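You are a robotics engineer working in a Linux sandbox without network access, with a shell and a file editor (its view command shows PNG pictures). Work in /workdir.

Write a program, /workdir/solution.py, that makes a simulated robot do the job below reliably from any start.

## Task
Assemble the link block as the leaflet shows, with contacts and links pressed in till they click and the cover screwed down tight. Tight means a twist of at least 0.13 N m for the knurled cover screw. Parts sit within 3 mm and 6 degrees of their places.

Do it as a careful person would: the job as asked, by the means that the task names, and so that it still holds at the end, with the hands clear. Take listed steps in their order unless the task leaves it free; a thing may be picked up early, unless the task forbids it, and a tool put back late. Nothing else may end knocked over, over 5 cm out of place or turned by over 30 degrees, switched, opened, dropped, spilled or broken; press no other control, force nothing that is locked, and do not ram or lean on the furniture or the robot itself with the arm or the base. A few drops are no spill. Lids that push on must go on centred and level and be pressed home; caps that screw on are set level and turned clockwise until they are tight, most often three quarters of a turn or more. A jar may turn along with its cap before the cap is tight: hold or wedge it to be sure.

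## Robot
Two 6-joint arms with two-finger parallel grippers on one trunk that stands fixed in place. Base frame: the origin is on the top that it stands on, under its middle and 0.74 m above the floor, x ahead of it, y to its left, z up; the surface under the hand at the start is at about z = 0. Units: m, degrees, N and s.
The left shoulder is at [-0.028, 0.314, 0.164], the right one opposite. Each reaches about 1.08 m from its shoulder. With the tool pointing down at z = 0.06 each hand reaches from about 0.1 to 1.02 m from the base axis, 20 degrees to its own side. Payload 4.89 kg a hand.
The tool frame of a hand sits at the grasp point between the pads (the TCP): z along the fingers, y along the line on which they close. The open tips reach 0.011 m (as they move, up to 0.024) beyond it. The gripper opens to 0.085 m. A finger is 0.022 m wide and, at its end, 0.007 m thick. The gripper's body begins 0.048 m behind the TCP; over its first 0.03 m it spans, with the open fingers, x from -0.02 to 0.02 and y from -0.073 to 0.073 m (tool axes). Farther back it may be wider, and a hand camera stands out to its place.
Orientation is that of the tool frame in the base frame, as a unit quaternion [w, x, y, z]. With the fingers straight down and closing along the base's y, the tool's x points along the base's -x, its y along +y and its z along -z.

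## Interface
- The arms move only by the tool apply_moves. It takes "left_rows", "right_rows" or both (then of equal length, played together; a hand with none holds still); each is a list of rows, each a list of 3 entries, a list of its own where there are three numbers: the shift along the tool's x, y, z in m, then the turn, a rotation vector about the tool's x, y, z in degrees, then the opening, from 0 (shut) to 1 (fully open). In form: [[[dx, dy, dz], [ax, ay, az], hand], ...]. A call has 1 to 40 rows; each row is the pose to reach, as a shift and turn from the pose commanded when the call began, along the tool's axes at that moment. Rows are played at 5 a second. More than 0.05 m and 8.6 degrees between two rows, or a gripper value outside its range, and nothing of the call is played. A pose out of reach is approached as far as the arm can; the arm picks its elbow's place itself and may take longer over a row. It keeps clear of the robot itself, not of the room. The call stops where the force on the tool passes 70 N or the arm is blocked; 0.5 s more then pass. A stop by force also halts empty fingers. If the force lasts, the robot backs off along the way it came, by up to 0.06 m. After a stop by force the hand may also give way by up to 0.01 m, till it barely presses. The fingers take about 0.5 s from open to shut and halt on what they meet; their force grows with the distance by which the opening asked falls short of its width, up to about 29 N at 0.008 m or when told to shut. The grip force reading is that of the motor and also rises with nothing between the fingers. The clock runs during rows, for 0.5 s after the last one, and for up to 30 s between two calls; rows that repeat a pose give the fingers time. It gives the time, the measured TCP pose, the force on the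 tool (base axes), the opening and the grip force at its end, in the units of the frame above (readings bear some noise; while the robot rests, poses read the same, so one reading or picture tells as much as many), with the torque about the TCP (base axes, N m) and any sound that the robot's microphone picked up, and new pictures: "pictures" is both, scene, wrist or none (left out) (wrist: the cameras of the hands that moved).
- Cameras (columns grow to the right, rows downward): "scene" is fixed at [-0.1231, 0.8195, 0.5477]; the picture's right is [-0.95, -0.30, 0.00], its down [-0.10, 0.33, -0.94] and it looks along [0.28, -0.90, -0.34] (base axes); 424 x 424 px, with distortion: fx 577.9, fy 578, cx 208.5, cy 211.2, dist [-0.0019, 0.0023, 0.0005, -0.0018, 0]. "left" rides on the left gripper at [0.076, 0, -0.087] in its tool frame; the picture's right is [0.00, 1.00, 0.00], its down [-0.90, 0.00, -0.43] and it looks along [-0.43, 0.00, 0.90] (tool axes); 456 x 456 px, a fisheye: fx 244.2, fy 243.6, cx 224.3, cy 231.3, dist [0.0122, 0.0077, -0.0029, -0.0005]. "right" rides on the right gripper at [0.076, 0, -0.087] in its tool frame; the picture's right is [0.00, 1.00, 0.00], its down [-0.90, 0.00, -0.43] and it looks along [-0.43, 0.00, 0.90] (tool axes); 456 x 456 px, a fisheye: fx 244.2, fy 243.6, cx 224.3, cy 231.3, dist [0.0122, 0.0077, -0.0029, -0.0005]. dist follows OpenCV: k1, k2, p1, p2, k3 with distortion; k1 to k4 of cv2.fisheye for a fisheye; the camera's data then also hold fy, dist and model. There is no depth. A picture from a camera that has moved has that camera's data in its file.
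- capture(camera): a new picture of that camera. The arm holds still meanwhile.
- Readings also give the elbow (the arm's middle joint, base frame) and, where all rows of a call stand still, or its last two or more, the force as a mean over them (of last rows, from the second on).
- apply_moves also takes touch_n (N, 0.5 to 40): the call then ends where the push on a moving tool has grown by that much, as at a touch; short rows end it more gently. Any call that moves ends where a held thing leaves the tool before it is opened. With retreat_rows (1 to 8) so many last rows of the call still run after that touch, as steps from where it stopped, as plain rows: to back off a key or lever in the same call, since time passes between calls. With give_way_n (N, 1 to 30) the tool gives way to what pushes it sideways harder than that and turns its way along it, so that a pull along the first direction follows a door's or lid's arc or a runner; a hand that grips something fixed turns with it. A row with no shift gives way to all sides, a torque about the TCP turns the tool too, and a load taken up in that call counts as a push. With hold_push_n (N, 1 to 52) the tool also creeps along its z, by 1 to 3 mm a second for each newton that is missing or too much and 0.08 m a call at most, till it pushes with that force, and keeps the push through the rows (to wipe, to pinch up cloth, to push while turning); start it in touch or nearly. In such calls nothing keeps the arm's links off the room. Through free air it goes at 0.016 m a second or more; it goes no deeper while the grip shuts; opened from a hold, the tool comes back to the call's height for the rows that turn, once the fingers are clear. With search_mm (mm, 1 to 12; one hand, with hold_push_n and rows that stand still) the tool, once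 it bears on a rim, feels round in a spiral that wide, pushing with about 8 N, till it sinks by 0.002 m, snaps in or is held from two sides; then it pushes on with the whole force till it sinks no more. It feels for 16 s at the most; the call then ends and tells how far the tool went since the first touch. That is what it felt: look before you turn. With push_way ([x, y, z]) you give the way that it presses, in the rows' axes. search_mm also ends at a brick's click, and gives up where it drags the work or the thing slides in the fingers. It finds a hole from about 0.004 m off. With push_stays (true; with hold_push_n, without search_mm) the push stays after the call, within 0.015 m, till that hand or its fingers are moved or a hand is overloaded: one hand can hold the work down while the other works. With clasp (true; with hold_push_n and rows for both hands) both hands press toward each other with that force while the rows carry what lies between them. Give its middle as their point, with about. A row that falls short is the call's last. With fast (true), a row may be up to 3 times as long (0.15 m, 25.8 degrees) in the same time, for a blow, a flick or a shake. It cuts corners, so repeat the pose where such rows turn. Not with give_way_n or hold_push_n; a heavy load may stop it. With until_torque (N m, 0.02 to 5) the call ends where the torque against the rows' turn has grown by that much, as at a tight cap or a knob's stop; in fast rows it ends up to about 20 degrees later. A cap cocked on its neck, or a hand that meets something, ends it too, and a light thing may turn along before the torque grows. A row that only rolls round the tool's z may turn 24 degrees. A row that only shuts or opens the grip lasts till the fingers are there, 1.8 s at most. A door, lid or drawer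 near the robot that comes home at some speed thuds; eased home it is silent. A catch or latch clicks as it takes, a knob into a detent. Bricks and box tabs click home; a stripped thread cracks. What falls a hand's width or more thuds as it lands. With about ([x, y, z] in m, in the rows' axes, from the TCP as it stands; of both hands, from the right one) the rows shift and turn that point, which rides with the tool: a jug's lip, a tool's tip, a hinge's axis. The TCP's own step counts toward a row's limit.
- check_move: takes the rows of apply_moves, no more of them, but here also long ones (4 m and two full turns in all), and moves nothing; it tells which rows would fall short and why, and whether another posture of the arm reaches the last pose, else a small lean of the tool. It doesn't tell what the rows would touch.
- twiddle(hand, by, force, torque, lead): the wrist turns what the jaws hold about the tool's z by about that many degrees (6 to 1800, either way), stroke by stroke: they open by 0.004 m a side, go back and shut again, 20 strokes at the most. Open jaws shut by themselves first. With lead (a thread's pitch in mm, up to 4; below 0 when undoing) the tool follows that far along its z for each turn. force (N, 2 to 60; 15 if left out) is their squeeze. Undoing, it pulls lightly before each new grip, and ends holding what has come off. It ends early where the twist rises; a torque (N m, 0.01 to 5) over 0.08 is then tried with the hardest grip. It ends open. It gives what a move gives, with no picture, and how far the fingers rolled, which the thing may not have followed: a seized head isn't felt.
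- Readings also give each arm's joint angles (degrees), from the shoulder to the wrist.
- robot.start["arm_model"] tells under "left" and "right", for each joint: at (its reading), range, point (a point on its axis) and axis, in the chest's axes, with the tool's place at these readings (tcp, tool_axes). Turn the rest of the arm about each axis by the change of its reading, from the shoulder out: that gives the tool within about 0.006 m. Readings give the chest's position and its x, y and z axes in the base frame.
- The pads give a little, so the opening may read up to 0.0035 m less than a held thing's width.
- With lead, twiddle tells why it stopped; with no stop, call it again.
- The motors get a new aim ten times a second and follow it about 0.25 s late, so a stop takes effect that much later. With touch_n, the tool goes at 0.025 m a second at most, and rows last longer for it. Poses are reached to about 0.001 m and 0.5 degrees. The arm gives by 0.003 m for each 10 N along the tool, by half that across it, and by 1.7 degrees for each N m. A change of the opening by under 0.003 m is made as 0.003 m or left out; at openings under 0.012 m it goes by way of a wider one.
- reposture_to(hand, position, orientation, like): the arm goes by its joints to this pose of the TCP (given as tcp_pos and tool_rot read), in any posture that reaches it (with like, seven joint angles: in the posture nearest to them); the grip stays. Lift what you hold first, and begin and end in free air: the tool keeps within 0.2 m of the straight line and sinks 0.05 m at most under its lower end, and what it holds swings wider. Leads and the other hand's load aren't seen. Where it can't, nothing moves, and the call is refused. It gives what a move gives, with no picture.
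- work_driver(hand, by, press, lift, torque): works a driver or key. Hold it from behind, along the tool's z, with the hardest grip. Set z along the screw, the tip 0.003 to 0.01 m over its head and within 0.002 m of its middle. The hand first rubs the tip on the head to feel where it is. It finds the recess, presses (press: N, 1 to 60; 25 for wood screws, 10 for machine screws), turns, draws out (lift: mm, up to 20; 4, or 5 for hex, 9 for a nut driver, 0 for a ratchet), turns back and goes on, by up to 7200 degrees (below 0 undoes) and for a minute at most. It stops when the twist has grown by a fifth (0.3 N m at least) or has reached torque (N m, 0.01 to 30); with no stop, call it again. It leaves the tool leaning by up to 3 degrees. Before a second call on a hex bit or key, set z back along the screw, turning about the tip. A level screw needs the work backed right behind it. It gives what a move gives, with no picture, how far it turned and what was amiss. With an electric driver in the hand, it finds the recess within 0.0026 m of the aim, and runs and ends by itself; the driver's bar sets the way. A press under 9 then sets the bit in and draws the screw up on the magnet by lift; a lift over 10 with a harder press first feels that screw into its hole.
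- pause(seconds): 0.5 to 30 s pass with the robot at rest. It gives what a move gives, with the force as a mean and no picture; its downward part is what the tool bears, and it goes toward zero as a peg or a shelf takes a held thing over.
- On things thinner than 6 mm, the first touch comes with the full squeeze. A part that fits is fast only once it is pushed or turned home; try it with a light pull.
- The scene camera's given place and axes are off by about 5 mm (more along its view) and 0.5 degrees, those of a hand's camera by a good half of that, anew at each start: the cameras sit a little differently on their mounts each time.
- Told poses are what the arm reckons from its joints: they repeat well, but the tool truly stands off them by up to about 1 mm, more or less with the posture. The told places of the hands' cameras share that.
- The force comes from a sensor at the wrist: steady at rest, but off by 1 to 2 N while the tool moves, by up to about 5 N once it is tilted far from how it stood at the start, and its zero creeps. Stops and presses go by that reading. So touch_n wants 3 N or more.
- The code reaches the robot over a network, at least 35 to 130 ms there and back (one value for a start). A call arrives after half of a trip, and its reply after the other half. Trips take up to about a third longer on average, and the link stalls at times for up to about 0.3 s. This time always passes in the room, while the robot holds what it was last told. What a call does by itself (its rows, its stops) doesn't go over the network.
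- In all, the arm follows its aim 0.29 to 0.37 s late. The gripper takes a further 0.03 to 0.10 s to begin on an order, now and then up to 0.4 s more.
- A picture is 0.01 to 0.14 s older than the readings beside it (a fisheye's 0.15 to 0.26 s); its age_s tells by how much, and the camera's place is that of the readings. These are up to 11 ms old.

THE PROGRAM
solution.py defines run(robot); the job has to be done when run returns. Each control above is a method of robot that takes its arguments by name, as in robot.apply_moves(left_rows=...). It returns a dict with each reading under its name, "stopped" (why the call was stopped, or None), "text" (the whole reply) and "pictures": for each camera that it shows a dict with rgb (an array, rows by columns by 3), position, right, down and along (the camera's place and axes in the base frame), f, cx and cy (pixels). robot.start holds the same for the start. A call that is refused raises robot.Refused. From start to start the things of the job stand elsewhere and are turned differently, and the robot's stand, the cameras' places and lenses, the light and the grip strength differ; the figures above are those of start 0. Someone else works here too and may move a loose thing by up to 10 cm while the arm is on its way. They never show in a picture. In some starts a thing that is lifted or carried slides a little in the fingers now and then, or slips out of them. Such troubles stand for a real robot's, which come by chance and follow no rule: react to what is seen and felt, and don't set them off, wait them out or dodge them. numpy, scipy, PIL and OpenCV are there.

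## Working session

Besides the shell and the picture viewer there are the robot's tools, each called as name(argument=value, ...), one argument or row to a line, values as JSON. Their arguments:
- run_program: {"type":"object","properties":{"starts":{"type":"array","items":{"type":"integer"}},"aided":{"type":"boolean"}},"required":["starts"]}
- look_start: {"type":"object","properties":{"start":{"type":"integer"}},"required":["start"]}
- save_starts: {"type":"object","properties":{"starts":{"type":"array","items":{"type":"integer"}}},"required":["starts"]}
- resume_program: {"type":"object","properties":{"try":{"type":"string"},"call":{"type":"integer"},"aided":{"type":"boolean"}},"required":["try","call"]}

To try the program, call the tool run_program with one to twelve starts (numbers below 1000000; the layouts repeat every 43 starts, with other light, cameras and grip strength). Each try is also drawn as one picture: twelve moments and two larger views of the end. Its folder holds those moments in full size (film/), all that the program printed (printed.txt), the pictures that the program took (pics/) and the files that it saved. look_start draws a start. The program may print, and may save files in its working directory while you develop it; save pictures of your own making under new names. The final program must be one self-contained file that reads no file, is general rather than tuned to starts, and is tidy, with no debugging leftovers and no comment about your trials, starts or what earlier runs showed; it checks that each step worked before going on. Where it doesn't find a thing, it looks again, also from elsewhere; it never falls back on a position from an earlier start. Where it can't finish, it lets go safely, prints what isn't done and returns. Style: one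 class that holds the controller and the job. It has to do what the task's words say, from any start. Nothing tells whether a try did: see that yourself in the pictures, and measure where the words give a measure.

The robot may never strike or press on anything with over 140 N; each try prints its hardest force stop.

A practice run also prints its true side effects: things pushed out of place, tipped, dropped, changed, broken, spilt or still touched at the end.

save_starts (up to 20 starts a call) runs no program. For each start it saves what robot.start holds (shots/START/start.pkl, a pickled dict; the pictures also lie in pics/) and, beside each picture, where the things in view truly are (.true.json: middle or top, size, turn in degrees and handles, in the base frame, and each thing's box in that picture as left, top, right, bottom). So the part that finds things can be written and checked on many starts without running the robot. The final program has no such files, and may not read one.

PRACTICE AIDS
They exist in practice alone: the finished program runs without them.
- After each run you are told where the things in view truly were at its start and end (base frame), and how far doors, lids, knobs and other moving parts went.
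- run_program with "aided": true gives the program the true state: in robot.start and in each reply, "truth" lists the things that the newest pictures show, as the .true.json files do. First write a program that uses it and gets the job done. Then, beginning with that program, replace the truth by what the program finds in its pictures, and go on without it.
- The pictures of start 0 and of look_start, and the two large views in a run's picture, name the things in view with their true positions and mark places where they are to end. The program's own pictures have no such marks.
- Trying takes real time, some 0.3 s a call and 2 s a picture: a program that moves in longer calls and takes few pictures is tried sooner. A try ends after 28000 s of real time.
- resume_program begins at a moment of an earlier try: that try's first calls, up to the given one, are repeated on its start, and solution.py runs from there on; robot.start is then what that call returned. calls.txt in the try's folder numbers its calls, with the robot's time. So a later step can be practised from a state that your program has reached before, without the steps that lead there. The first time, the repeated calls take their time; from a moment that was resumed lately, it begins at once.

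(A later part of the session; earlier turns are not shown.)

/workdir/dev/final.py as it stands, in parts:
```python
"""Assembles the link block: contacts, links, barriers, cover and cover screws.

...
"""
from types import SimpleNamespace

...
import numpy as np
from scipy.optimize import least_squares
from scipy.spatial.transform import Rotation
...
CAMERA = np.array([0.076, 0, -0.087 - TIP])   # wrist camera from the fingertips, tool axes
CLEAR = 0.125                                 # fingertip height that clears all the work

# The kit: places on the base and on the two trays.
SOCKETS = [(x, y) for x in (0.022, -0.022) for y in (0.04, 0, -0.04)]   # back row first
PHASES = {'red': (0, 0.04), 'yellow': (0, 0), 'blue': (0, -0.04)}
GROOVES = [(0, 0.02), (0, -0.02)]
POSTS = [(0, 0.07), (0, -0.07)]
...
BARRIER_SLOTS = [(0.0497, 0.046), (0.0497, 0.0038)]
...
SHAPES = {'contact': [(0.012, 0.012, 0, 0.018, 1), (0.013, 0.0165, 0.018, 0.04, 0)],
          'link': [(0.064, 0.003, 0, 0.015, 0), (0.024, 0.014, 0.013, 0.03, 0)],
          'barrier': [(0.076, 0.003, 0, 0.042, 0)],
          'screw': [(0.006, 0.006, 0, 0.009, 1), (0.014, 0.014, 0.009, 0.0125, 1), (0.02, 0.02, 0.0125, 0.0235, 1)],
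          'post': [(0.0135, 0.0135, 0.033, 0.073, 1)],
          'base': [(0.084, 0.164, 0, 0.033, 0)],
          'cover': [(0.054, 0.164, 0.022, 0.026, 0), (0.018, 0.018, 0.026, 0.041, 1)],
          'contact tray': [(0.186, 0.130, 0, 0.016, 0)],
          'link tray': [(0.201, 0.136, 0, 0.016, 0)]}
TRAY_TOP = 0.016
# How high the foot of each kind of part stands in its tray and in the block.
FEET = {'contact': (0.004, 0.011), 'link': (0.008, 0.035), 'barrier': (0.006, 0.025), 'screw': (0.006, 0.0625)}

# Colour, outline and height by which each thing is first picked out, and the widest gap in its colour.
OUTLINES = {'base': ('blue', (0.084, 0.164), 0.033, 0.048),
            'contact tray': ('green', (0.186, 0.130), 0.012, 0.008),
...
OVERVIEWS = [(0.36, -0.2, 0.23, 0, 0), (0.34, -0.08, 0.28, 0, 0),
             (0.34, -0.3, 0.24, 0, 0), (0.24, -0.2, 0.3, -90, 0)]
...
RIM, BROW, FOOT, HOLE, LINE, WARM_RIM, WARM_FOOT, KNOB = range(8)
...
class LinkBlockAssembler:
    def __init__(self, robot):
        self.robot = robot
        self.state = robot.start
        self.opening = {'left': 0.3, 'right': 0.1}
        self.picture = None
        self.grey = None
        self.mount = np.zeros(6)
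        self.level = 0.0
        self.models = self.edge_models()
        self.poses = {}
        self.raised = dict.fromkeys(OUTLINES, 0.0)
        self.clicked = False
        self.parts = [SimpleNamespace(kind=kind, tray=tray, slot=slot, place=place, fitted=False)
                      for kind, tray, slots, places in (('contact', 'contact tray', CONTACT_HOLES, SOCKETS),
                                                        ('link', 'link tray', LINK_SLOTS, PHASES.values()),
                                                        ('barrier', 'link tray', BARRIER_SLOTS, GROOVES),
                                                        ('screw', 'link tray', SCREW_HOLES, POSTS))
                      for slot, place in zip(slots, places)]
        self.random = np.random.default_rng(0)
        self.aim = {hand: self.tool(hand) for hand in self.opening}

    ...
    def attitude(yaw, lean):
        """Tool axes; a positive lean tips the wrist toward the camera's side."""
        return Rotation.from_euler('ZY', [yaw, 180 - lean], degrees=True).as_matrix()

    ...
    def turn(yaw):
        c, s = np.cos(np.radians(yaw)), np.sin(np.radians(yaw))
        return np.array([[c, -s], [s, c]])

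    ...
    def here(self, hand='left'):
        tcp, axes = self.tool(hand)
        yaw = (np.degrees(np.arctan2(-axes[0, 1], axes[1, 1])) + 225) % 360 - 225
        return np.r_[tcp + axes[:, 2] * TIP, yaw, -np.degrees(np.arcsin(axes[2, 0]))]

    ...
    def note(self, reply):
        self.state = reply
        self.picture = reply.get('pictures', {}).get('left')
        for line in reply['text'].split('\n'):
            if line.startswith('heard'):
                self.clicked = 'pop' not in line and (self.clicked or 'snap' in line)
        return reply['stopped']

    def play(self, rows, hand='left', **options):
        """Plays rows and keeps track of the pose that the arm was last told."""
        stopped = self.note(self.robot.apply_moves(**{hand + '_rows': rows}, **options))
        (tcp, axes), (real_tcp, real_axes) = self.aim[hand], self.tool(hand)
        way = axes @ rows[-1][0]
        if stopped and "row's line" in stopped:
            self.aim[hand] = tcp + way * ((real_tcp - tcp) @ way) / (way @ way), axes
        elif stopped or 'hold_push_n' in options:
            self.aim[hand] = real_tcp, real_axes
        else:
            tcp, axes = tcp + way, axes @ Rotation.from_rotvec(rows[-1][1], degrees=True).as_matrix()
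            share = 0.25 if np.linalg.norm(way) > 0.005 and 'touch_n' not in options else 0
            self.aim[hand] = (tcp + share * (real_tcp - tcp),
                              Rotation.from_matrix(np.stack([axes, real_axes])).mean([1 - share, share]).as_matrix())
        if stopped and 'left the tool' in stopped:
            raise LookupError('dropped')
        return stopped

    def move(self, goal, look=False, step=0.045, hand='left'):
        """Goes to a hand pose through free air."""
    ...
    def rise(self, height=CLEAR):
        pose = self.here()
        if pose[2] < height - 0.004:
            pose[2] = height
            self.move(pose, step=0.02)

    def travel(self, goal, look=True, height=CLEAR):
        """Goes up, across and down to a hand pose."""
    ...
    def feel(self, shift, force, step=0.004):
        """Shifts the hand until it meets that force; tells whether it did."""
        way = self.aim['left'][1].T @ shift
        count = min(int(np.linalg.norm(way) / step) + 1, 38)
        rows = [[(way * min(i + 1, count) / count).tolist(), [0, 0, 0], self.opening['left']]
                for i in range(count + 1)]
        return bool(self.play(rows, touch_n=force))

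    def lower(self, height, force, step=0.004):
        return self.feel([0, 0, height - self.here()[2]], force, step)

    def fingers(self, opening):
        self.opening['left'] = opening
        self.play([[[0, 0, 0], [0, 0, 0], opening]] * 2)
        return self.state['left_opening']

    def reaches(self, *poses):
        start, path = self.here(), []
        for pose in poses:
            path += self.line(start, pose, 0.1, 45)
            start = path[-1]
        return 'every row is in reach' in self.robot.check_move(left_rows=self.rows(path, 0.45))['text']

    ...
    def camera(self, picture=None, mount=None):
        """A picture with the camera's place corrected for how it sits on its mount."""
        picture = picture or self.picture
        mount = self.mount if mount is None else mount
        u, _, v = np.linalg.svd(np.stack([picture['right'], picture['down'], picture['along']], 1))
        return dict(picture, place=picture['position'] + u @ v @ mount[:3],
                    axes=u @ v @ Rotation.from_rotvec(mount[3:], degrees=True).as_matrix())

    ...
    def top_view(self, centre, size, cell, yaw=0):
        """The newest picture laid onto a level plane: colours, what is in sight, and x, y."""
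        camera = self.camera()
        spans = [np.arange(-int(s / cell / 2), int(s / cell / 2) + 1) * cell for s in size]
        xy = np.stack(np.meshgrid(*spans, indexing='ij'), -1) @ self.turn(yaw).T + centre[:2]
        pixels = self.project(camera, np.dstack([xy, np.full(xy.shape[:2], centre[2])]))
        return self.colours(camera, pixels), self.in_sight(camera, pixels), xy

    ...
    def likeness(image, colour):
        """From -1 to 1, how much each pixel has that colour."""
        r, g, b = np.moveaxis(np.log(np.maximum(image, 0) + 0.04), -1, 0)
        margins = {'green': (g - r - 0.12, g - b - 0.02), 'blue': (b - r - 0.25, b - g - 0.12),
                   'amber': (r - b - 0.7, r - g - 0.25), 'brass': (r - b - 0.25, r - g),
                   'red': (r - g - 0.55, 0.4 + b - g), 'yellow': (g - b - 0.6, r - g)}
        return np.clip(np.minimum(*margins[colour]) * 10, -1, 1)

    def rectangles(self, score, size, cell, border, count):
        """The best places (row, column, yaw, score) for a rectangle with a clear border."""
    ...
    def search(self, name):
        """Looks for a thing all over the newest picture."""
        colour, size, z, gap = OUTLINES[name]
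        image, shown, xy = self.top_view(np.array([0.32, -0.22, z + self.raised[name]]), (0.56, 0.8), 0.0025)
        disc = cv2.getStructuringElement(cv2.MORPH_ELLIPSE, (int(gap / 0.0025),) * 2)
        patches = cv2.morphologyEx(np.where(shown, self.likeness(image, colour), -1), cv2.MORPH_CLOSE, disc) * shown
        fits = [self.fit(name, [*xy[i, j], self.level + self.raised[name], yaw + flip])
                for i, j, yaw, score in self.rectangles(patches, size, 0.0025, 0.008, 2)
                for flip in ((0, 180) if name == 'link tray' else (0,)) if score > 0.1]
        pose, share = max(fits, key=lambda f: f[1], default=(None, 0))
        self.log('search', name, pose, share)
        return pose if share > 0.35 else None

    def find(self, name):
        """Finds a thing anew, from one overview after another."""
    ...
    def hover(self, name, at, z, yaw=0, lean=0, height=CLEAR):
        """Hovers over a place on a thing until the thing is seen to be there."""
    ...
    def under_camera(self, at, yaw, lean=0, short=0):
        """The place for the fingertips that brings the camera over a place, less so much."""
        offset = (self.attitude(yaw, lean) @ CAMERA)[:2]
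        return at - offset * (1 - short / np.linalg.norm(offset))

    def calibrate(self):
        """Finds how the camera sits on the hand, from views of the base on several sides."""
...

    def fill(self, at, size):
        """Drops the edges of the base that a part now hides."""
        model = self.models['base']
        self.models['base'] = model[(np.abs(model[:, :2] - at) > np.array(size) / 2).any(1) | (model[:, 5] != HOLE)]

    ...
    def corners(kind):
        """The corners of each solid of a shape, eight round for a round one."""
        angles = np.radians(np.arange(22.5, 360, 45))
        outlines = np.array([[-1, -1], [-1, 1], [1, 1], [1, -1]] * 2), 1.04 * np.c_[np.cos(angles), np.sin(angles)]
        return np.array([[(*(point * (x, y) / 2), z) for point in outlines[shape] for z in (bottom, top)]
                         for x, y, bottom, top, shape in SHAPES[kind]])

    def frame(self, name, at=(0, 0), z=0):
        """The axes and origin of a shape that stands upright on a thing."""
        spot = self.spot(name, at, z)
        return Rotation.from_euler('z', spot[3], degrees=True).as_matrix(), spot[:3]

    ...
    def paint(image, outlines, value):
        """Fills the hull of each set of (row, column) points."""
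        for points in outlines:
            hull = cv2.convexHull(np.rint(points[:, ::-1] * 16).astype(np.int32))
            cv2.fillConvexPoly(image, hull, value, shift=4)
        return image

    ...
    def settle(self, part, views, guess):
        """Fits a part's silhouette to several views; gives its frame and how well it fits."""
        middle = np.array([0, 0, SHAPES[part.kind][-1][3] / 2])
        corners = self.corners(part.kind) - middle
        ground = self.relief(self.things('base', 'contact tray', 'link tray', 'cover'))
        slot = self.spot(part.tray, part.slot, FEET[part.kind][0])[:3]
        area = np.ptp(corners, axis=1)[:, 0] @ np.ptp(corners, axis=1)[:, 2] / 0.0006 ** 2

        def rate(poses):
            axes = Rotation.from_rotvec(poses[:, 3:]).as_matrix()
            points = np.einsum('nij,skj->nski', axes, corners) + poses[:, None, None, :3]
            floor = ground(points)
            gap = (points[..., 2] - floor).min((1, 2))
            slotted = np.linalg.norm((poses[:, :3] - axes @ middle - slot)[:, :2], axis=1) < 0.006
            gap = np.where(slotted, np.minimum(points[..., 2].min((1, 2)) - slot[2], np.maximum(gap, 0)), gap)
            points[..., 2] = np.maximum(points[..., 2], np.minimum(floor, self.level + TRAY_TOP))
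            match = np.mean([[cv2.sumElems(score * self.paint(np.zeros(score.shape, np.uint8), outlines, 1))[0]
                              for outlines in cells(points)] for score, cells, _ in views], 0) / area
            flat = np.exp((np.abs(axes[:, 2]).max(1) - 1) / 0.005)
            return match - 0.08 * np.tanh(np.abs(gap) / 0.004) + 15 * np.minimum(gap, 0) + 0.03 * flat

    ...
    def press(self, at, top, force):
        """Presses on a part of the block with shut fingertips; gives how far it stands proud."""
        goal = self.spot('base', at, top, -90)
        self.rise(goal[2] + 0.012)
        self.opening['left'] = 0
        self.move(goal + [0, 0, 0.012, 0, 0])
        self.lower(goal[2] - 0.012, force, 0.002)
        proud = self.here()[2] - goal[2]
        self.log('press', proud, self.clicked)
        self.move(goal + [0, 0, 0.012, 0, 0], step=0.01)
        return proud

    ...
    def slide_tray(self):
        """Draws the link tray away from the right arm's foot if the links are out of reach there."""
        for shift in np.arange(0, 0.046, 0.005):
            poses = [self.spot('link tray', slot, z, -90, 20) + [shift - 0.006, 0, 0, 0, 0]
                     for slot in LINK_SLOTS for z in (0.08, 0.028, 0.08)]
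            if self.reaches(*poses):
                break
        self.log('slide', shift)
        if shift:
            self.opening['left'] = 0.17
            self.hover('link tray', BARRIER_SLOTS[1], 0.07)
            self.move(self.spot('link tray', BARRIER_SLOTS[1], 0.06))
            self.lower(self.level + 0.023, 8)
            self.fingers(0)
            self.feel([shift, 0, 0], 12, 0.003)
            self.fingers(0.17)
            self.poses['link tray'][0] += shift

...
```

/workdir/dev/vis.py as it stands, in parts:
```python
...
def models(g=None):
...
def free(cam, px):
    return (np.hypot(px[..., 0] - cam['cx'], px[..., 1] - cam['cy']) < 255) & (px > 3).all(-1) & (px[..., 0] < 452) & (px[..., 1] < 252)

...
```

View /workdir/v/a.png

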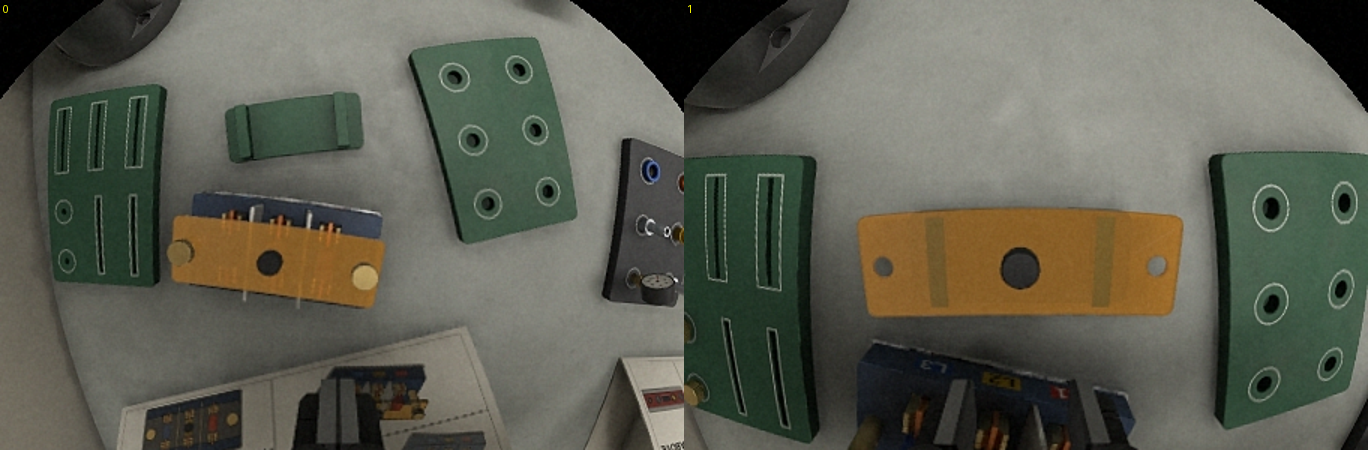

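```bash
cd /workdir; cat > /tmp/new_tail.py <<'E'
    def fill(self, at, size):
        """Drops the edges of the base that a part now hides."""
        model = self.models['base']
        self.models['base'] = model[(np.abs(model[:, :2] - at) > np.array(size) / 2).any(1) | (model[:, 5] != HOLE)]

    def log(self, *a):
        pass

    # -------------------------------------------------------------- handling

    def take(self, goal, width, opening, slack=0.0018):
        """Lowers the open hand from its hover, grips a thing of that width and lifts it."""
        self.opening['left'] = opening
        self.move(np.r_[goal[:2], self.here()[2], goal[3:]])
        blocked = self.lower(goal[2], 6) and self.here()[2] > goal[2] + 0.003
        if blocked or abs(self.fingers(0) - width) > min(slack, width / 2):
            self.fingers(opening)
            raise LookupError('the fingers missed it')
        self.held = goal, opening
        self.feel([0, 0, 0.02], 15)
        self.rise()

    def release(self, opening):
        self.held = None
        self.fingers(opening)

    def insert(self, goal, depth, force):
        """Lowers the held part into a place so deep, feeling for the way in; tells whether it is in."""
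        self.move(goal + [0, 0, depth + SLIDE, 0, 0], step=0.02)
        self.lower(goal[2] - 0.006, min(force, 8), 0.003)
        caught = False
        if self.here()[2] > goal[2] + depth / 2:
            caught = 'it sank' in (self.play([[[0, 0, 0], [0, 0, 0], 0]] * 3, hold_push_n=max(force, 9), search_mm=6,
                                             push_way=(self.tool()[1].T @ [0, 0, -1]).tolist()) or '')
        self.log('insert', self.here() - goal, self.clicked, caught)
        return self.here()[2] < goal[2] + (SLIDE if caught else depth / 2)

    def put_back(self):
        """Sets the held part down where it was taken from."""
        goal, opening = self.held
        self.travel(goal + [0, 0, 0.04, 0, 0], look=False)
        self.insert(goal, 0.008, 5)
        self.release(opening)
        self.rise()

    def install(self, name, at, z, lean, depth, force, view):
        """Carries the held part to its place on a thing and lets go of it there."""
        yaw = 0 if name == 'base' and not any(at) else -90
        for _ in range(3):
            self.hover(name, np.add(at, view[:2]), view[2], yaw, lean)
            goal = self.spot(name, at, z, yaw, lean)
            self.move(np.r_[goal[:2], self.here()[2], goal[3:]])
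            if self.insert(goal, depth, force):
                return self.release(self.held[1])
            self.rise()
        self.put_back()
        raise LookupError('it does not go in')

    def press(self, at, top, force):
        """Presses on a part of the block with shut fingertips; gives how far it stands proud."""
        goal = self.spot('base', at, top, -90)
        above = goal + [0, 0, 0.016, 0, 0]
        self.rise(above[2])
        self.opening['left'] = 0
        self.move(above)
        self.lower(goal[2] - 0.014, force, 0.002)
        proud = self.here()[2] - goal[2]
        self.log('press', proud, self.clicked)
        self.move(above, step=0.01)
        return proud

    def click_home(self, part):
        top = FEET[part.kind][1] + SHAPES[part.kind][-1][3]
        for force in (30, 40):
            proud = self.press(part.place, top, force)
            if self.clicked and proud < 0.0025:
                break
        if abs(proud) > 0.0028:
            raise LookupError('it is not home')

    # --------------------------------------------- a part that has gone astray

    @staticmethod
    def corners(kind):
        """The corners of each solid of a shape, eight round for a round one."""
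        angles = np.radians(np.arange(22.5, 360, 45))
        outlines = np.array([[-1, -1], [-1, 1], [1, 1], [1, -1]] * 2), 1.04 * np.c_[np.cos(angles), np.sin(angles)]
        return np.array([[(*(point * (x, y) / 2), z) for point in outlines[shape] for z in (bottom, top)]
                         for x, y, bottom, top, shape in SHAPES[kind]])

    def frame(self, name, at=(0, 0), z=0, yaw=0):
        """The axes and origin of a shape that stands upright on a thing."""
        spot = self.spot(name, at, z, yaw)
        return Rotation.from_euler('z', spot[3], degrees=True).as_matrix(), spot[:3]

    def solids(self, kind, frame):
        return list(self.corners(kind) @ frame[0].T + frame[1])

    def things(self, *names):
        return [solid for name in names for solid in self.solids(name, self.frame(name))]

    def seats(self, part):
        """A part's frames in its tray and in the block."""
        in_tray, in_block = FEET[part.kind]
        return self.frame(part.tray, part.slot, in_tray), self.frame('base', part.place, in_block)

    def standing(self, but):
        """The solids of the cover, the posts and all parts but one."""
        return sum([self.solids('post', self.frame('base', at)) for at in POSTS]
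                   + [self.solids(part.kind, self.seats(part)[part.fitted]) for part in self.parts if part is not but],
                   self.things('cover'))

    def bounds(self):
        """How far the kit reaches ahead, to the right and to the left."""
        corners = np.vstack(self.things('base', 'contact tray', 'link tray'))
        return self.things('base')[0][:, 0].max() + 0.01, corners[:, 1].min(), corners[:, 1].max()

    @staticmethod
    def paint(image, outlines, value):
        """Fills the hull of each set of (row, column) points."""
        for points in outlines:
            hull = cv2.convexHull(np.rint(points[:, ::-1] * 16).astype(np.int32))
            cv2.fillConvexPoly(image, hull, value, shift=4)
        return image

    def relief(self, solids):
        """A function that gives the height of bench, trays, base and these solids under any points."""
        heights, corner = np.full((1000, 1100), self.level, np.float32), np.array([-0.1, -0.7])
        solids = solids + self.things('base', 'contact tray', 'link tray', 'stand')
        for solid in sorted(solids, key=lambda solid: solid[:, 2].max()):
            self.paint(heights, [(solid[:, :2] - corner) * 1000], float(solid[:, 2].max()))

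        def height(points):
            cells = np.clip(np.rint((points[..., :2] - corner) * 1000).astype(int), 0, (999, 1099))
            return heights[cells[..., 0], cells[..., 1]]
        return height

    def evidence(self, part, centre, size, cell):
        """Where the newest picture shows the part's colours (1), shows others (-1) or may hide it (0).

        Also gives a function that finds points in that map, and the map's x, y."""
        image, shown, xy = self.top_view(np.r_[centre[:2], TRAY_TOP], size, cell)
        eye = self.camera()['place']

        def cells(points):
            spread = (eye[2] - TRAY_TOP) / (eye[2] - points[..., 2:])
            return (eye[:2] + (points[..., :2] - eye[:2]) * spread - xy[0, 0]) / cell

        def covered(solids, margin):
            mask = self.paint(np.zeros(shown.shape, np.uint8), map(cells, solids), 1)
            return cv2.dilate(mask, np.ones((2 * round(margin / cell) + 1,) * 2)) > 0

        image = cv2.GaussianBlur(image, (0, 0), 0.7)
        light = image.mean(-1)
        if part.kind == 'barrier':
            tint = np.ptp(np.log(np.maximum(image, 0) + 0.04), axis=-1)
            around = cv2.morphologyEx(light, cv2.MORPH_OPEN, np.ones((int(0.06 / cell),) * 2))
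            backed = covered(self.things('base', 'contact tray', 'link tray'), 0)
            score = np.clip(np.minimum(2 - tint * 10, np.where(backed, light * 10 - 2, light / around * 5 - 7)), -1, 1)
            score[~backed] = np.maximum(score[~backed], -0.3)
        else:
            score = np.maximum(self.likeness(image, 'metal'), np.clip(light * 10 - 14.5, -1, 1))
            score = cv2.morphologyEx(score, cv2.MORPH_CLOSE, np.ones((int(0.005 / cell),) * 2))
            if part.kind == 'link':
                score = np.maximum(score, np.minimum(self.likeness(image, 'blue'), ~covered(self.things('base'), 0.003)))
        return (score * (shown & ~covered(self.standing(part), 3 * cell))).astype(np.float32), cells, xy

    def settle(self, part, views, guess):
        """Fits a part's silhouette to several views; gives its frame and how well it fits."""
        middle = np.array([0, 0, SHAPES[part.kind][-1][3] / 2])
        corners = self.corners(part.kind) - middle
        area = np.ptp(corners, axis=1)[:, 0] @ np.ptp(corners, axis=1)[:, 2] / FINE ** 2
        ground = self.relief([])

        def rate(poses):
            axes = Rotation.from_rotvec(poses[:, 3:]).as_matrix()
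            points = np.einsum('nij,skj->nski', axes, corners) + poses[:, None, None, :3]
            floor = ground(points)
            gap = (points[..., 2] - floor).min((1, 2))
            for _, seat in self.seats(part):
                seated = np.linalg.norm((poses[:, :3] - axes @ middle - seat)[:, :2], axis=1) < 0.006
                gap = np.where(seated, np.minimum(points[..., 2].min((1, 2)) - seat[2], np.maximum(gap, 0)), gap)
            points[..., 2] = np.maximum(points[..., 2], floor)
            match = np.mean([[cv2.sumElems(score * self.paint(np.zeros(score.shape, np.uint8), outlines, 1))[0]
                              for outlines in cells(points)] for score, cells, _ in views], 0) / area
            flat = np.exp((np.abs(axes[:, 2]).max(1) - 1) / 0.005)
            return match - 0.08 * np.tanh(np.abs(gap) / 0.004) + 15 * np.minimum(gap, 0) + 0.03 * flat

        places = np.c_[self.random.uniform(-0.025, 0.025, (8000, 2)) + guess, self.random.uniform(0, 0.08, 8000)]
        support = sum(cv2.remap(cv2.GaussianBlur(np.maximum(score, 0), (0, 0), middle[2] / 2 / FINE),
                                *cells(places[None]).astype(np.float32).T[::-1], cv2.INTER_LINEAR)
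                      for score, cells, _ in views)
        poses = np.c_[self.random.normal(0, 0.005, (3000, 3)) + places[support.argmax()],
                      Rotation.random(3000, self.random).as_rotvec()]
        scores = rate(poses)
        for count, size in zip(np.geomspace(100, 4, 30).astype(int), np.geomspace(1, 0.05, 30)):
            steps = self.random.normal(0, size, (count * 14, 6)) * (self.random.random((count * 14, 6)) < 0.5)
            steps[::14] = 0
            poses = np.repeat(poses[np.argsort(-scores)[:count]], 14, 0)
            turns = Rotation.from_rotvec(poses[:, 3:]) * Rotation.from_rotvec(steps[:, 3:] * 0.5)
            poses = np.c_[poses[:, :3] + steps[:, :3] * 0.005, turns.as_rotvec()]
            scores = rate(poses).reshape(count, 14)
            poses, scores = poses.reshape(count, 14, 6)[np.arange(count), scores.argmax(1)], scores.max(1)
        best = poses[scores.argmax()]
        axes = Rotation.from_rotvec(best[3:]).as_matrix()
        return (axes, best[:3] - axes @ middle), scores.max()

    def look_at(self, spot, offset, z):
        """Takes a picture of a spot, with the camera as near to that offset from it as it can be."""
        ahead, right, _ = self.bounds()
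        view = np.r_[self.under_camera(spot + offset, -90, 20), z, -90, 20]
        view[:2] = np.clip(view[:2], (0.1, right + 0.03), (ahead, 0.1))
        for _ in range(8):
            if self.reaches(view + [0, 0, 0.02, 0, 0], view):
                break
            view[:2] += (HUB[:2] - view[:2]) / 6
        self.travel(view, height=min(z, CLEAR))

    def locate(self, part, near):
        """Finds a part wherever it lies, trying what is nearest first."""
        self.opening['left'] = 0
        size = (2 * np.abs(self.corners(part.kind)).max() + 0.06,) * 2
        tried = []
        for overview in [None] + OVERVIEWS:
            self.travel(overview) if overview else self.look_at(near, (0, 0.06), 0.17)
            score, _, xy = self.evidence(part, (0.32, -0.22), (0.6, 0.72), 0.0015)
            patches = cv2.morphologyEx((score > 0).astype(np.uint8), cv2.MORPH_OPEN, np.ones((3, 3)))
            _, _, stats, middles = cv2.connectedComponentsWithStats(patches)
            spots = [xy[int(row), int(column)] for (column, row), area in zip(middles[1:], stats[1:, 4]) if area > 30]
            spots = [spot for spot in spots if all(np.linalg.norm(spot - other) > 0.02 for other in tried)]
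            for spot in sorted(spots, key=lambda spot: np.linalg.norm(spot - near))[:2]:
                views = []
                for offset in ((-0.11, 0.04), (0, 0.13), (0.11, 0.04)):
                    self.look_at(spot, offset, 0.11)
                    views.append(self.evidence(part, spot, size, FINE))
                frame, match = self.settle(part, views, spot)
                self.log('locate', spot, frame[1], frame[0][:, 2], frame[0][:, 0], match)
                if match > 0.28:
                    return frame
                tried.append(spot)
        raise RuntimeError(f'a {part.kind} that went astray was not found')

    @staticmethod
    def retraction(width):
        """How far the fingertips stand back when they are so far apart."""
        return 0.0128 * (max(width - 0.012, 0) / 0.073) ** 2

    def hand_points(self, width):
        """Points on the outside of the hand as it opens from a grip so wide: tool axes, from the fingertips."""
        side, end, points = width / 2, self.retraction(width), []
        for xs, ys, backs, pitch in (((-0.011, 0.011), (side + 0.001, side + 0.012), (end, end + 0.007), 0.003),
                                     ((-0.011, 0.011), (side + 0.001, side + 0.02), (end + 0.007, 0.04), 0.004),
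                                     ((-0.02, 0.02), (side, side + 0.035), (0.04, 0.06), 0.005),
                                     ((-0.02, 0.02), (0, 0.073), (0.06, 0.102), 0.006),
                                     ((-0.04, 0.04), (0, 0.04), (0.102, 0.3), 0.01),
                                     ((0.06, 0.092), (0, 0.016), (0.104, 0.14), 0.006)):
            grid = np.stack(np.meshgrid(*[np.linspace(a, b, int((b - a) / pitch) + 2) for a, b in (xs, ys, backs)],
                                        indexing='ij'), -1)
            points += [face.reshape(-1, 3) * (1, sign, -1) for face in (grid[0], grid[-1], grid[:, :, 0])
                       for sign in (1, -1)]
        return np.vstack(points)

    def clearance(self, part, width, own=(), lying=None):
        """A function that tells how much higher a hand pose has to be to touch nothing.

        Beyond the kit, only the room about a part that lies there counts as free."""
        height, points = self.relief(self.standing(part) + list(own)), self.hand_points(width)
        margins = 0.0007 - 0.04 * (points[:, 2] + self.retraction(width))
        ahead, right, left = self.bounds()
        if lying is not None:
            x, y, _ = np.vstack(self.solids(part.kind, lying)).T
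            ahead, right, left = max(ahead, x.max() + 0.025), min(right, y.min()), max(left, y.max() + 0.025)

        def shortfall(pose):
            world = points @ self.attitude(*pose[3:]).T + pose[:3]
            x, y, z = world.T
            beyond = np.maximum.reduce([(x - ahead) * 3, (y < right - 0.004) * 0.5, (y > left) * 0.09])
            lean = np.radians(abs(pose[4]))
            wrist = pose[2] + 0.266 * np.cos(lean) - 0.1 * np.sin(lean)
            return max((np.maximum(height(world), np.where(beyond > 0, beyond, -1)) + margins - z).max(), 0.117 - wrist, 0)
        return shortfall

    def grips(self, part, frame):
        """Clear ways to grip a part as it lies: firmness, hand pose, width and the part's frame in the hand."""
        axes, origin = frame
        if part.kind == 'screw' and abs(axes[2, 2]) < 0.95:
            axes = axes @ Rotation.from_euler('z', np.arctan2(-axes[2, 0], axes[2, 1])).as_matrix()
        grips = []
        for way, width, bottom, top in HOLDS[part.kind]:
            closing = axes @ way
            if abs(closing[2]) > 0.4:
                continue
            held = Rotation.align_vectors([closing * (1, 1, 0)], [closing])[0].as_matrix() @ axes
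            foot = origin + (axes - held)[:, 2] * (bottom + top) / 2
            line = foot + np.outer(np.linspace(bottom, top, 15), held[:, 2])
            wider = [solid for solid in self.solids(part.kind, (held, foot)) if np.ptp(solid @ held @ way) > width + 0.003]
            shortfall, end = self.clearance(part, width, wider, frame), self.retraction(width)
            yaw = np.degrees(np.arctan2(-closing[0], closing[1]))
            for flip, lean, z in product((0, 180), range(-50, 46, 5), np.arange(bottom, top + 0.005, 0.004)):
                tool = self.attitude(yaw + flip, lean)
                pose = np.r_[foot + held[:, 2] * z + tool[:, 2] * (end + 0.004), (yaw + flip + 225) % 360 - 225, lean]
                pose[2] += shortfall(pose)
                x, _, along = ((line - pose[:3]) @ tool).T
                firmness = np.clip(np.minimum(0.011 - np.abs(x), -along - end) / 0.003, 0, 1).mean() * max(top - bottom, 0.01)
                if firmness > 0.003:
                    grips.append((min(firmness / 0.01, 1), pose, width, (tool.T @ held, tool.T @ (foot - pose[:3]))))
        return grips

    def transfers(self, part, frame, targets, allowance):
        """Ways to carry a part to one of these frames, best first: hand pose, width and hand pose at the end."""
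        options, shortfalls = [], {}
        for (firmness, pose, width, (axes, foot)), (target, origin) in product(self.grips(part, frame), targets):
            tool = target @ axes.T
            lean = np.degrees(np.arctan2(-tool[2, 0], -tool[2, 2]))
            if abs(tool[2, 1]) < 0.05 and -54 < lean < 49:
                yaw = (np.degrees(np.arctan2(-tool[0, 1], tool[1, 1])) + 225) % 360 - 225
                end = np.r_[origin - tool @ foot, yaw, np.clip(lean, -50, 45)]
                merit = firmness - (pose[4] ** 2 + lean ** 2) / 20000 - abs(yaw - pose[3]) / 2000
                options.append((merit + self.random.normal(0, 0.03), pose, width, end))
        for _, pose, width, end in sorted(options, key=lambda option: -option[0]):
            if width not in shortfalls:
                shortfalls[width] = self.clearance(part, width)
            lift = shortfalls[width](end)
            if lift <= allowance:
                yield pose, width, end + [0, 0, lift, 0, 0]

    def approach(self, pose):
        """Waypoints from the hub to above a hand pose; the hand turns while it is upright."""
        return [np.r_[HUB, pose[3], 0], np.r_[pose[:2], HUB[2], pose[3:]]]

    def reachable(self, transfers):
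        """The first of these transfers that the arm can make."""
        known = {}
        for pose, width, end in transfers:
            for goal in (pose, end):
                key = (*np.round(goal[:2] / 0.03), *np.round(goal[3:] / 5))
                if key not in known:
                    known[key] = self.reaches(*self.approach(goal), goal, goal + [0, 0, 0.05, 0, 0])
                if not known[key]:
                    break
            else:
                return pose, width, end
        return None

    def resting_frames(self, part):
        """Sets of frames for a part laid on the contact tray, its top toward an edge."""
        inset = 0.007 if part.kind == 'barrier' else 0.022
        for edge, yaw in (((-0.093, 0), 180), ((-0.03, -0.065), -90), ((0.03, -0.065), -90), ((-0.03, 0.065), 90),
                          ((0.03, 0.065), 90), ((0.093, 0), 0)):
            axes, origin = self.frame('contact tray', edge, TRAY_TOP, yaw)
            origin = origin - axes[:, 0] * (inset + SHAPES[part.kind][-1][3] / 2)
            frames = []
            for roll in range(90, 450, {'screw': 30, 'contact': 90}.get(part.kind, 180)):
                lying = axes @ Rotation.from_euler('YZ', [90, roll], degrees=True).as_matrix()
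                frames.append((lying, origin - [0, 0, (self.corners(part.kind) @ lying[2]).min()]))
            yield frames

    def plan(self, part, frame):
        """A transfer that stands a part in its slot, or else one that lays it where that can be done next."""
        upright = [self.frame(part.tray, part.slot, FEET[part.kind][0], yaw)
                   for yaw in range(0, 360, 30 if SHAPES[part.kind][0][4] else 180)]
        allowance = TRAY_TOP - FEET[part.kind][0] - 0.005
        transfer = self.reachable(self.transfers(part, frame, upright, allowance))
        if transfer:
            return transfer, True
        for frames in self.resting_frames(part):
            if self.reachable(self.transfers(part, frames[0], upright, allowance)):
                transfer = self.reachable(self.transfers(part, frame, frames, 0.002))
                if transfer:
                    return transfer, False
        raise RuntimeError(f'a {part.kind} lies where the hand cannot take it')

    def retrieve(self, part, may_stay):
        """Stands a part that went astray in its slot again; true if it may stay in the block and stands there."""
        near = self.here()[:2]
        self.rise()
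        self.survey()
        for _ in range(6):
            frame = axes, origin = self.locate(part, near)
            if part.kind == 'barrier' and axes[2, 2] < 0:
                frame = axes, origin = axes * (1, -1, -1), origin + axes[:, 2] * SHAPES['barrier'][0][3]
            in_tray, in_block = [axes[2, 2] > 0.975 and np.linalg.norm((origin - seat)[:2]) < 0.004
                                 and origin[2] < seat[2] + 0.007 for _, seat in self.seats(part)]
            if in_tray or in_block and may_stay:
                return not in_tray
            self.move(np.r_[HUB, -90, 0])
            (pose, width, end), upright = self.plan(part, frame)
            self.log('plan', pose, width, end, upright)
            near = origin[:2]
            try:
                self.opening['left'] = opening = min((width + 0.01) / 0.085, 1)
                for waypoint in self.approach(pose):
                    self.move(waypoint)
                self.take(pose, width, opening, 0.0045)
                for waypoint in self.approach(pose)[::-1] + self.approach(end):
                    self.move(waypoint)
                self.insert(end, 0.008 if upright else 0.03, 4)
                self.release(opening)
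            except LookupError:
                self.held = None
            near = self.here()[:2]
            self.rise(HUB[2])
            self.move(self.approach(self.here())[0])
        raise RuntimeError(f'a {part.kind} could not be stood in its slot again')

    # ------------------------------------------------------------------- job

    def survey(self):
        """Finds the trays and the cover, or makes sure that they are still where they were."""
        self.travel(OVERVIEWS[0])
        for name in ('contact tray', 'link tray', 'cover'):
            pose, known = self.search(name), self.poses.get(name)
            if pose is None and known is None:
                self.find(name)
            elif pose is not None and (known is None or np.abs(pose - known)[:2].max() > 0.005):
                self.poses[name] = pose
        if not self.raised['cover']:
            self.poses['stand'] = self.poses['cover'].copy()

    def prepare(self):
        self.move((0.38, 0.06, 0.25, 0, 0))
        for place in ((0.3, -0.27, 0.38), (0.3, -0.2, 0.64), (0.13, -0.07, 0.62)):
            self.move((*place, 0, 0), hand='right')
        self.calibrate()
        self.survey()

    def fit_parts(self, kind, bring, secure):
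        """Brings each part of a kind to the block and secures it, fetching it back if it goes astray."""
        for part in [part for part in self.parts if part.kind == kind and not part.fitted]:
            placed = False
            for _ in range(8):
                try:
                    if not placed:
                        self.clicked = False
                        bring(part)
                        placed = True
                    secure(part)
                    break
                except LookupError as trouble:
                    print(f'A {kind} needs another go: {trouble}.')
                    self.held = None
                    placed = self.retrieve(part, not placed)
            else:
                raise RuntimeError(f'a {kind} could not be fitted')
            part.fitted = True
            self.press_again()

    def press_again(self):
        """Presses contacts and links home once more if something was heard to pop out."""
        for _ in range(2):
            if self.popped and not self.raised['cover']:
                self.popped = False
                fitted = [part for part in self.parts if part.fitted]
                for part in [part for part in fitted if part.kind == 'link'] or fitted:
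                    self.hover('base', part.place, 0.1, -90)
                    self.press(part.place, FEET[part.kind][1] + SHAPES[part.kind][-1][3], 36)

    def bring_contact(self, part):
        self.opening['left'] = 0.3
        self.hover('contact tray', self.under_camera(part.slot, -90), 0.07, -90, height=0.11)
        image, _, xy = self.top_view(self.spot('contact tray', part.slot, 0.044), (0.04, 0.04), 0.0003)
        glint = cv2.morphologyEx(image[..., 0], cv2.MORPH_OPEN, np.ones((5, 5))) / np.median(image[..., 0])
        metal = np.maximum(self.likeness(image, 'brass'), np.clip(glint * 4 - 7, -1, 1))
        i, j, yaw, score = self.rectangles(metal, (0.0132, 0.0165), 0.0003, 0.002, 1)[0]
        self.log('contact', xy[i, j], yaw, score, xy[i, j] - self.spot('contact tray', part.slot, 0)[:2])
        tray = self.poses['contact tray']
        at, yaw = (xy[i, j] - tray[:2]) @ self.turn(tray[3]), yaw - 90 - tray[3]
        if score < 0.45 or np.linalg.norm(at - part.slot) > 0.007:
            raise LookupError('it does not stand in its hole')
        self.hover('contact tray', at, 0.06, yaw, height=0.06)
        self.take(self.spot('contact tray', at, 0.027, yaw), 0.013, 0.3)
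        self.install('base', part.place, 0.034, 0, 0.02, 17, (0, 0, 0.09))

    def secure_contact(self, part):
        self.click_home(part)
        self.fill(part.place, (0.02, 0.022))

    def fit_contacts(self):
        self.fit_parts('contact', self.bring_contact, self.secure_contact)

    def slide_tray(self):
        """Draws the link tray away from the right arm's foot if the links are out of reach there."""
        for shift in np.arange(0, 0.041, 0.005):
            poses = [self.spot('link tray', slot, z, -90, 20) + [shift - 0.006, 0, 0, 0, 0]
                     for slot in LINK_SLOTS for z in (0.08, 0.025, 0.08)]
            if self.reaches(*poses):
                break
        self.log('slide', shift)
        if shift:
            self.opening['left'] = 0.17
            self.hover('link tray', BARRIER_SLOTS[1], 0.07)
            self.move(self.spot('link tray', BARRIER_SLOTS[1], 0.06))
            self.lower(self.level + 0.023, 8)
            self.fingers(0)
            self.feel([shift, 0, 0], 12, 0.003)
            self.fingers(0.17)
            self.poses['link tray'][0] += shift

    def sort_links(self):
        """Tells by the handles' colours which link stands in which slot."""
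        for at in ((0.02, 0.046), (-0.03, 0.06), (0.05, 0.08)):
            self.hover('link tray', at, CLEAR, -90, 10)
            handles = [self.top_view(self.spot('link tray', slot, 0.036), (0.012, 0.006), 0.001,
                                     self.poses['link tray'][3])[0] for slot in LINK_SLOTS]
            shares = np.array([[self.likeness(handle, colour).mean() for handle in handles] for colour in PHASES])
            self.log('colours', shares)
            phases, slots = linear_sum_assignment(-shares)
            if (shares[phases, slots] > 0).sum() >= 2:
                for part, slot in zip([part for part in self.parts if part.kind == 'link'], slots):
                    part.slot = LINK_SLOTS[slot]
                return
        raise RuntimeError('the colours of the links could not be told')

    def pick(self, part, z, width, opening, leans):
        """Takes a part from the link tray, leaning as little as the arm's reach allows; gives the lean."""
        for lean in leans:
            goal = self.spot('link tray', part.slot, z, -90, lean)
            above = goal + [0, 0, CLEAR - z, 0, 0]
            if self.reaches(above, goal, above + [0.005, -0.015, 0, 0, 0]):
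                break
        self.opening['left'] = opening
        self.hover('link tray', part.slot, 0.07, -90, lean)
        self.take(self.spot('link tray', part.slot, z, -90, lean), width, opening)
        return lean

    def bring_link(self, part):
        lean = self.pick(part, 0.0255, 0.024, 0.42, (20, 28))
        self.install('base', part.place, 0.0615, lean, 0.007, 15, (0, 0, 0.1))

    def fit_links(self):
        self.hover('link tray', (0.04, 0.046), CLEAR, -90, 10)
        self.slide_tray()
        self.sort_links()
        self.fit_parts('link', self.bring_link, self.click_home)

    def bring_barrier(self, part):
        lean = self.pick(part, 0.019, 0.076, 1, (0, 10, 20))
        self.install('base', part.place, 0.038, lean, 0.008, 5, (0, -0.01, 0.11))
        self.rise(0.09)

    def barrier_offsets(self):
        """How far the top of each barrier stands outward of its groove; None where there is none."""
        self.hover('base', self.under_camera((0, 0), -90), 0.09, -90, height=0.09)
        image = self.top_view(self.spot('base', (0, 0), 0.067), (0.06, 0.06), 0.0002, self.poses['base'][3])[0]
        white, offsets = np.median(image.min(-1), 0), []
        middle = len(white) // 2
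        for side in (white[middle:], white[middle::-1]):
            fall = (side[:-8] - side[8:])[75:140]
            offsets.append((fall.argmax() + 79) * 0.0002 - 0.0215 if fall.max() > 0.25 else None)
        self.log('barriers', str(offsets))
        return offsets

    def secure_barrier(self, part):
        """Pinches the barriers upright for as long as they lean in their grooves."""
        grooves = GROOVES[:GROOVES.index(part.place) + 1]
        for _ in range(5):
            offsets = self.barrier_offsets()[:len(grooves)]
            if offsets[-1] is None:
                raise LookupError('it does not stand in its groove')
            leaning = [groove for groove, offset in zip(grooves, offsets) if abs(offset or 0) > 0.0017]
            if not leaning:
                break
            for _, y in leaning:
                self.opening['left'] = 0.17
                self.hover('base', (0.028, y), 0.09, height=0.09)
                self.move(self.spot('base', (0.028, y), 0.075))
                if not self.lower(self.spot('base', (0.028, y), 0.059)[2], 4):
                    self.fingers(0)
                    self.fingers(0.17)
                self.rise(0.09)
        self.fill(part.place, (0.08, 0.008))

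    def fit_barriers(self):
        self.fit_parts('barrier', self.bring_barrier, self.secure_barrier)

    def find_cover(self):
        """Finds the cover on its stand, on the block or on the bench."""
        for overview in OVERVIEWS:
            self.travel(overview)
            for height in (0, COVER_RISE + 0.002, -0.022):
                self.raised['cover'] = height
                pose = self.search('cover')
                if pose is not None:
                    self.poses['cover'] = pose
                    return
        raise RuntimeError('the cover was not found')

    def fit_cover(self):
        for _ in range(6):
            try:
                self.opening['left'] = 0.4
                self.hover('cover', self.under_camera((0, 0), 0, 0, 0.04), 0.09)
                self.hover('cover', (0, 0), 0.07, height=0.07)
                self.take(self.spot('cover', (0, 0), 0.0275), 0.018, 0.4)
                self.install('base', (0, 0), 0.0275 + COVER_RISE, 0, 0.004, 5, (0.045, 0, CLEAR))
                self.rise(0.1)
                if all(abs(self.press((0, y), 0.073, 5)) < 0.0023 for y in (0.05, -0.05) if not self.rise(0.1)):
                    self.raised['cover'] = COVER_RISE
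                    self.poses['cover'] = self.poses['base'] + [0, 0, COVER_RISE, 0]
                    return
            except LookupError as trouble:
                print(f'The cover needs another go: {trouble}.')
                self.held = None
            self.find_cover()
        raise RuntimeError('the cover could not be fitted')

    def bring_screw(self, part):
        lean = self.pick(part, 0.0215, 0.02, 0.42, (20, 28))
        self.held = self.held[0], 0.36
        self.install('cover', part.place, 0.0375, lean, 0.004, 4, (0, -0.015, 0.068))

    def twiddle(self, by, torque):
        """Turns the screw between the fingers; tells whether the twist rose."""
        stopped = self.note(self.robot.twiddle(hand='left', by=by, force=15, lead=float(np.sign(by)), torque=torque))
        self.aim['left'] = self.tool()
        return 'twist' in (stopped or '')

    def secure_screw(self, part):
        """Turns a screw till it is tight and its head is down on the cover."""
        proud = 0.0065
        for _ in range(4):
            self.opening['left'] = 0.36
            self.hover('cover', part.place, 0.078)
            self.move(self.spot('cover', part.place, 0.053))
            self.lower(self.spot('cover', part.place, 0.0305 + min(proud, 0.0055))[2], 6)
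            if abs(self.fingers(0) - 0.02) > 0.003:
                self.fingers(0.36)
                raise LookupError('it does not stand in its hole')
            tight = any(self.twiddle(900, 0.17) for _ in range(3))
            self.fingers(0.36)
            self.rise(0.11)
            self.poses['base'] = self.poses['cover'] - [0, 0, COVER_RISE, 0]
            proud = self.press(part.place, 0.086, 5)
            if tight and proud < 0.002:
                return
            if tight:
                self.fingers(0.36)
                self.lower(self.here()[2] - 0.0245 + proud, 6)
                self.twiddle(-720, 0.5)
                self.fingers(0.36)
        raise RuntimeError('a screw does not go tight')

    def fit_screws(self):
        self.fit_parts('screw', self.bring_screw, self.secure_screw)

    def withdraw(self):
        """Sets down whatever the hand holds and takes the hand clear."""
        try:
            if self.held:
                self.put_back()
            self.travel(OVERVIEWS[0], look=False)
        except (LookupError, RuntimeError, self.robot.Refused) as trouble:
            print(f'The hand could not be taken clear: {trouble}.')

    def assemble(self):
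        steps = [('finding the kit', self.prepare), ('contacts', self.fit_contacts), ('links', self.fit_links),
                 ('barriers', self.fit_barriers), ('cover', self.fit_cover), ('cover screws', self.fit_screws)]
        try:
            while steps:
                steps[0][1]()
                steps.pop(0)
            print('The link block is assembled.')
        except (LookupError, RuntimeError, self.robot.Refused) as trouble:
            print(f'Stopped, because {trouble}. Not done: {", ".join(name for name, _ in steps)}.')
        self.withdraw()


def run(robot):
    LinkBlockAssembler(robot).assemble()
E
cat > /tmp/ed.py <<'E'
s=open('/workdir/dev/final.py').read()
s=s[:s.index('    def fill(self')]+open('/tmp/new_tail.py').read()
s=s.replace("from types import","from itertools import product\nfrom types import").replace("import least_squares","import least_squares, linear_sum_assignment")
s=s.replace("""clears all the work
""","""clears all the work
HUB = np.array([0.27, -0.2, 0.15])            # free air over the middle of the kit
SLIDE = 0.014                                 # how far a part may have slid down in the fingers
FINE = 0.0006                                 # cell of the maps in which a loose part is measured
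""")
s=s.replace("""          'contact tray': [(0.186""","""          'stand': [(0.06, 0.125, 0, 0.022, 0)],
          'contact tray': [(0.186""")
s=s.replace("TRAY_TOP = 0.016\n","TRAY_TOP = 0.016\nCOVER_RISE = 0.047   # from its stand to the posts\n")
s=s.replace("""
# Colour, outline and height by which""","""# Ways to hold each kind: the line on which the fingers close, the width, and the stretch of z that they may touch.
X, Y, Z = np.eye(3)
HOLDS = {'contact': [(X, 0.013, 0.018, 0.04), (Y, 0.0165, 0.018, 0.04), (Z, 0.04, 0.02, 0.02)],
         'link': [(X, 0.024, 0.015, 0.03), (Y, 0.014, 0.015, 0.03), (X, 0.064, 0, 0.015), (Z, 0.03, 0.015, 0.015)],
         'barrier': [(X, 0.076, 0, 0.042), (Y, 0.003, 0.025, 0.042), (Z, 0.042, 0.021, 0.021)],
         'screw': [(X * np.cos(a) + Y * np.sin(a), 0.02, 0.0125, 0.0235) for a in np.radians(range(0, 180, 30))]
         + [(Z, 0.0235, 0.012, 0.012)]}

# Colour, outline and height by which""")
s=s.replace("""        self.clicked = False
        self.parts""","""        self.clicked = False
        self.popped = False
        self.held = None
        self.parts""")
s=s.replace("""                self.clicked = 'pop' not in line and (self.clicked or 'snap' in line)
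""","""                self.clicked = 'pop' not in line and (self.clicked or 'snap' in line)
                self.popped = self.popped or 'pop' in line
""")
s=s.replace("""        if stopped and 'left the tool' in stopped:
            raise LookupError('dropped')
""","""        if 'left the tool' in (stopped or '') and way.any() or self.held and self.state['left_opening'] < 0.0015:
            self.held = None
            raise LookupError('it slipped out of the fingers')
""")
s=s.replace("""'brass': (r - b - 0.25, r - g),
""","""'brass': (r - b - 0.25, r - g), 'metal': (r - b - 0.25, 1),
""")
s=s.replace("return pose if share > 0.35 else None","return pose if share > 0.32 else None")
open('/workdir/dev/final.py','w').write(s)
E
python3 /tmp/ed.py; wc -l dev/final.py; python3 -c "
import sys; sys.path.insert(0,'dev'); import final"
```

```text
1127 dev/final.py
```

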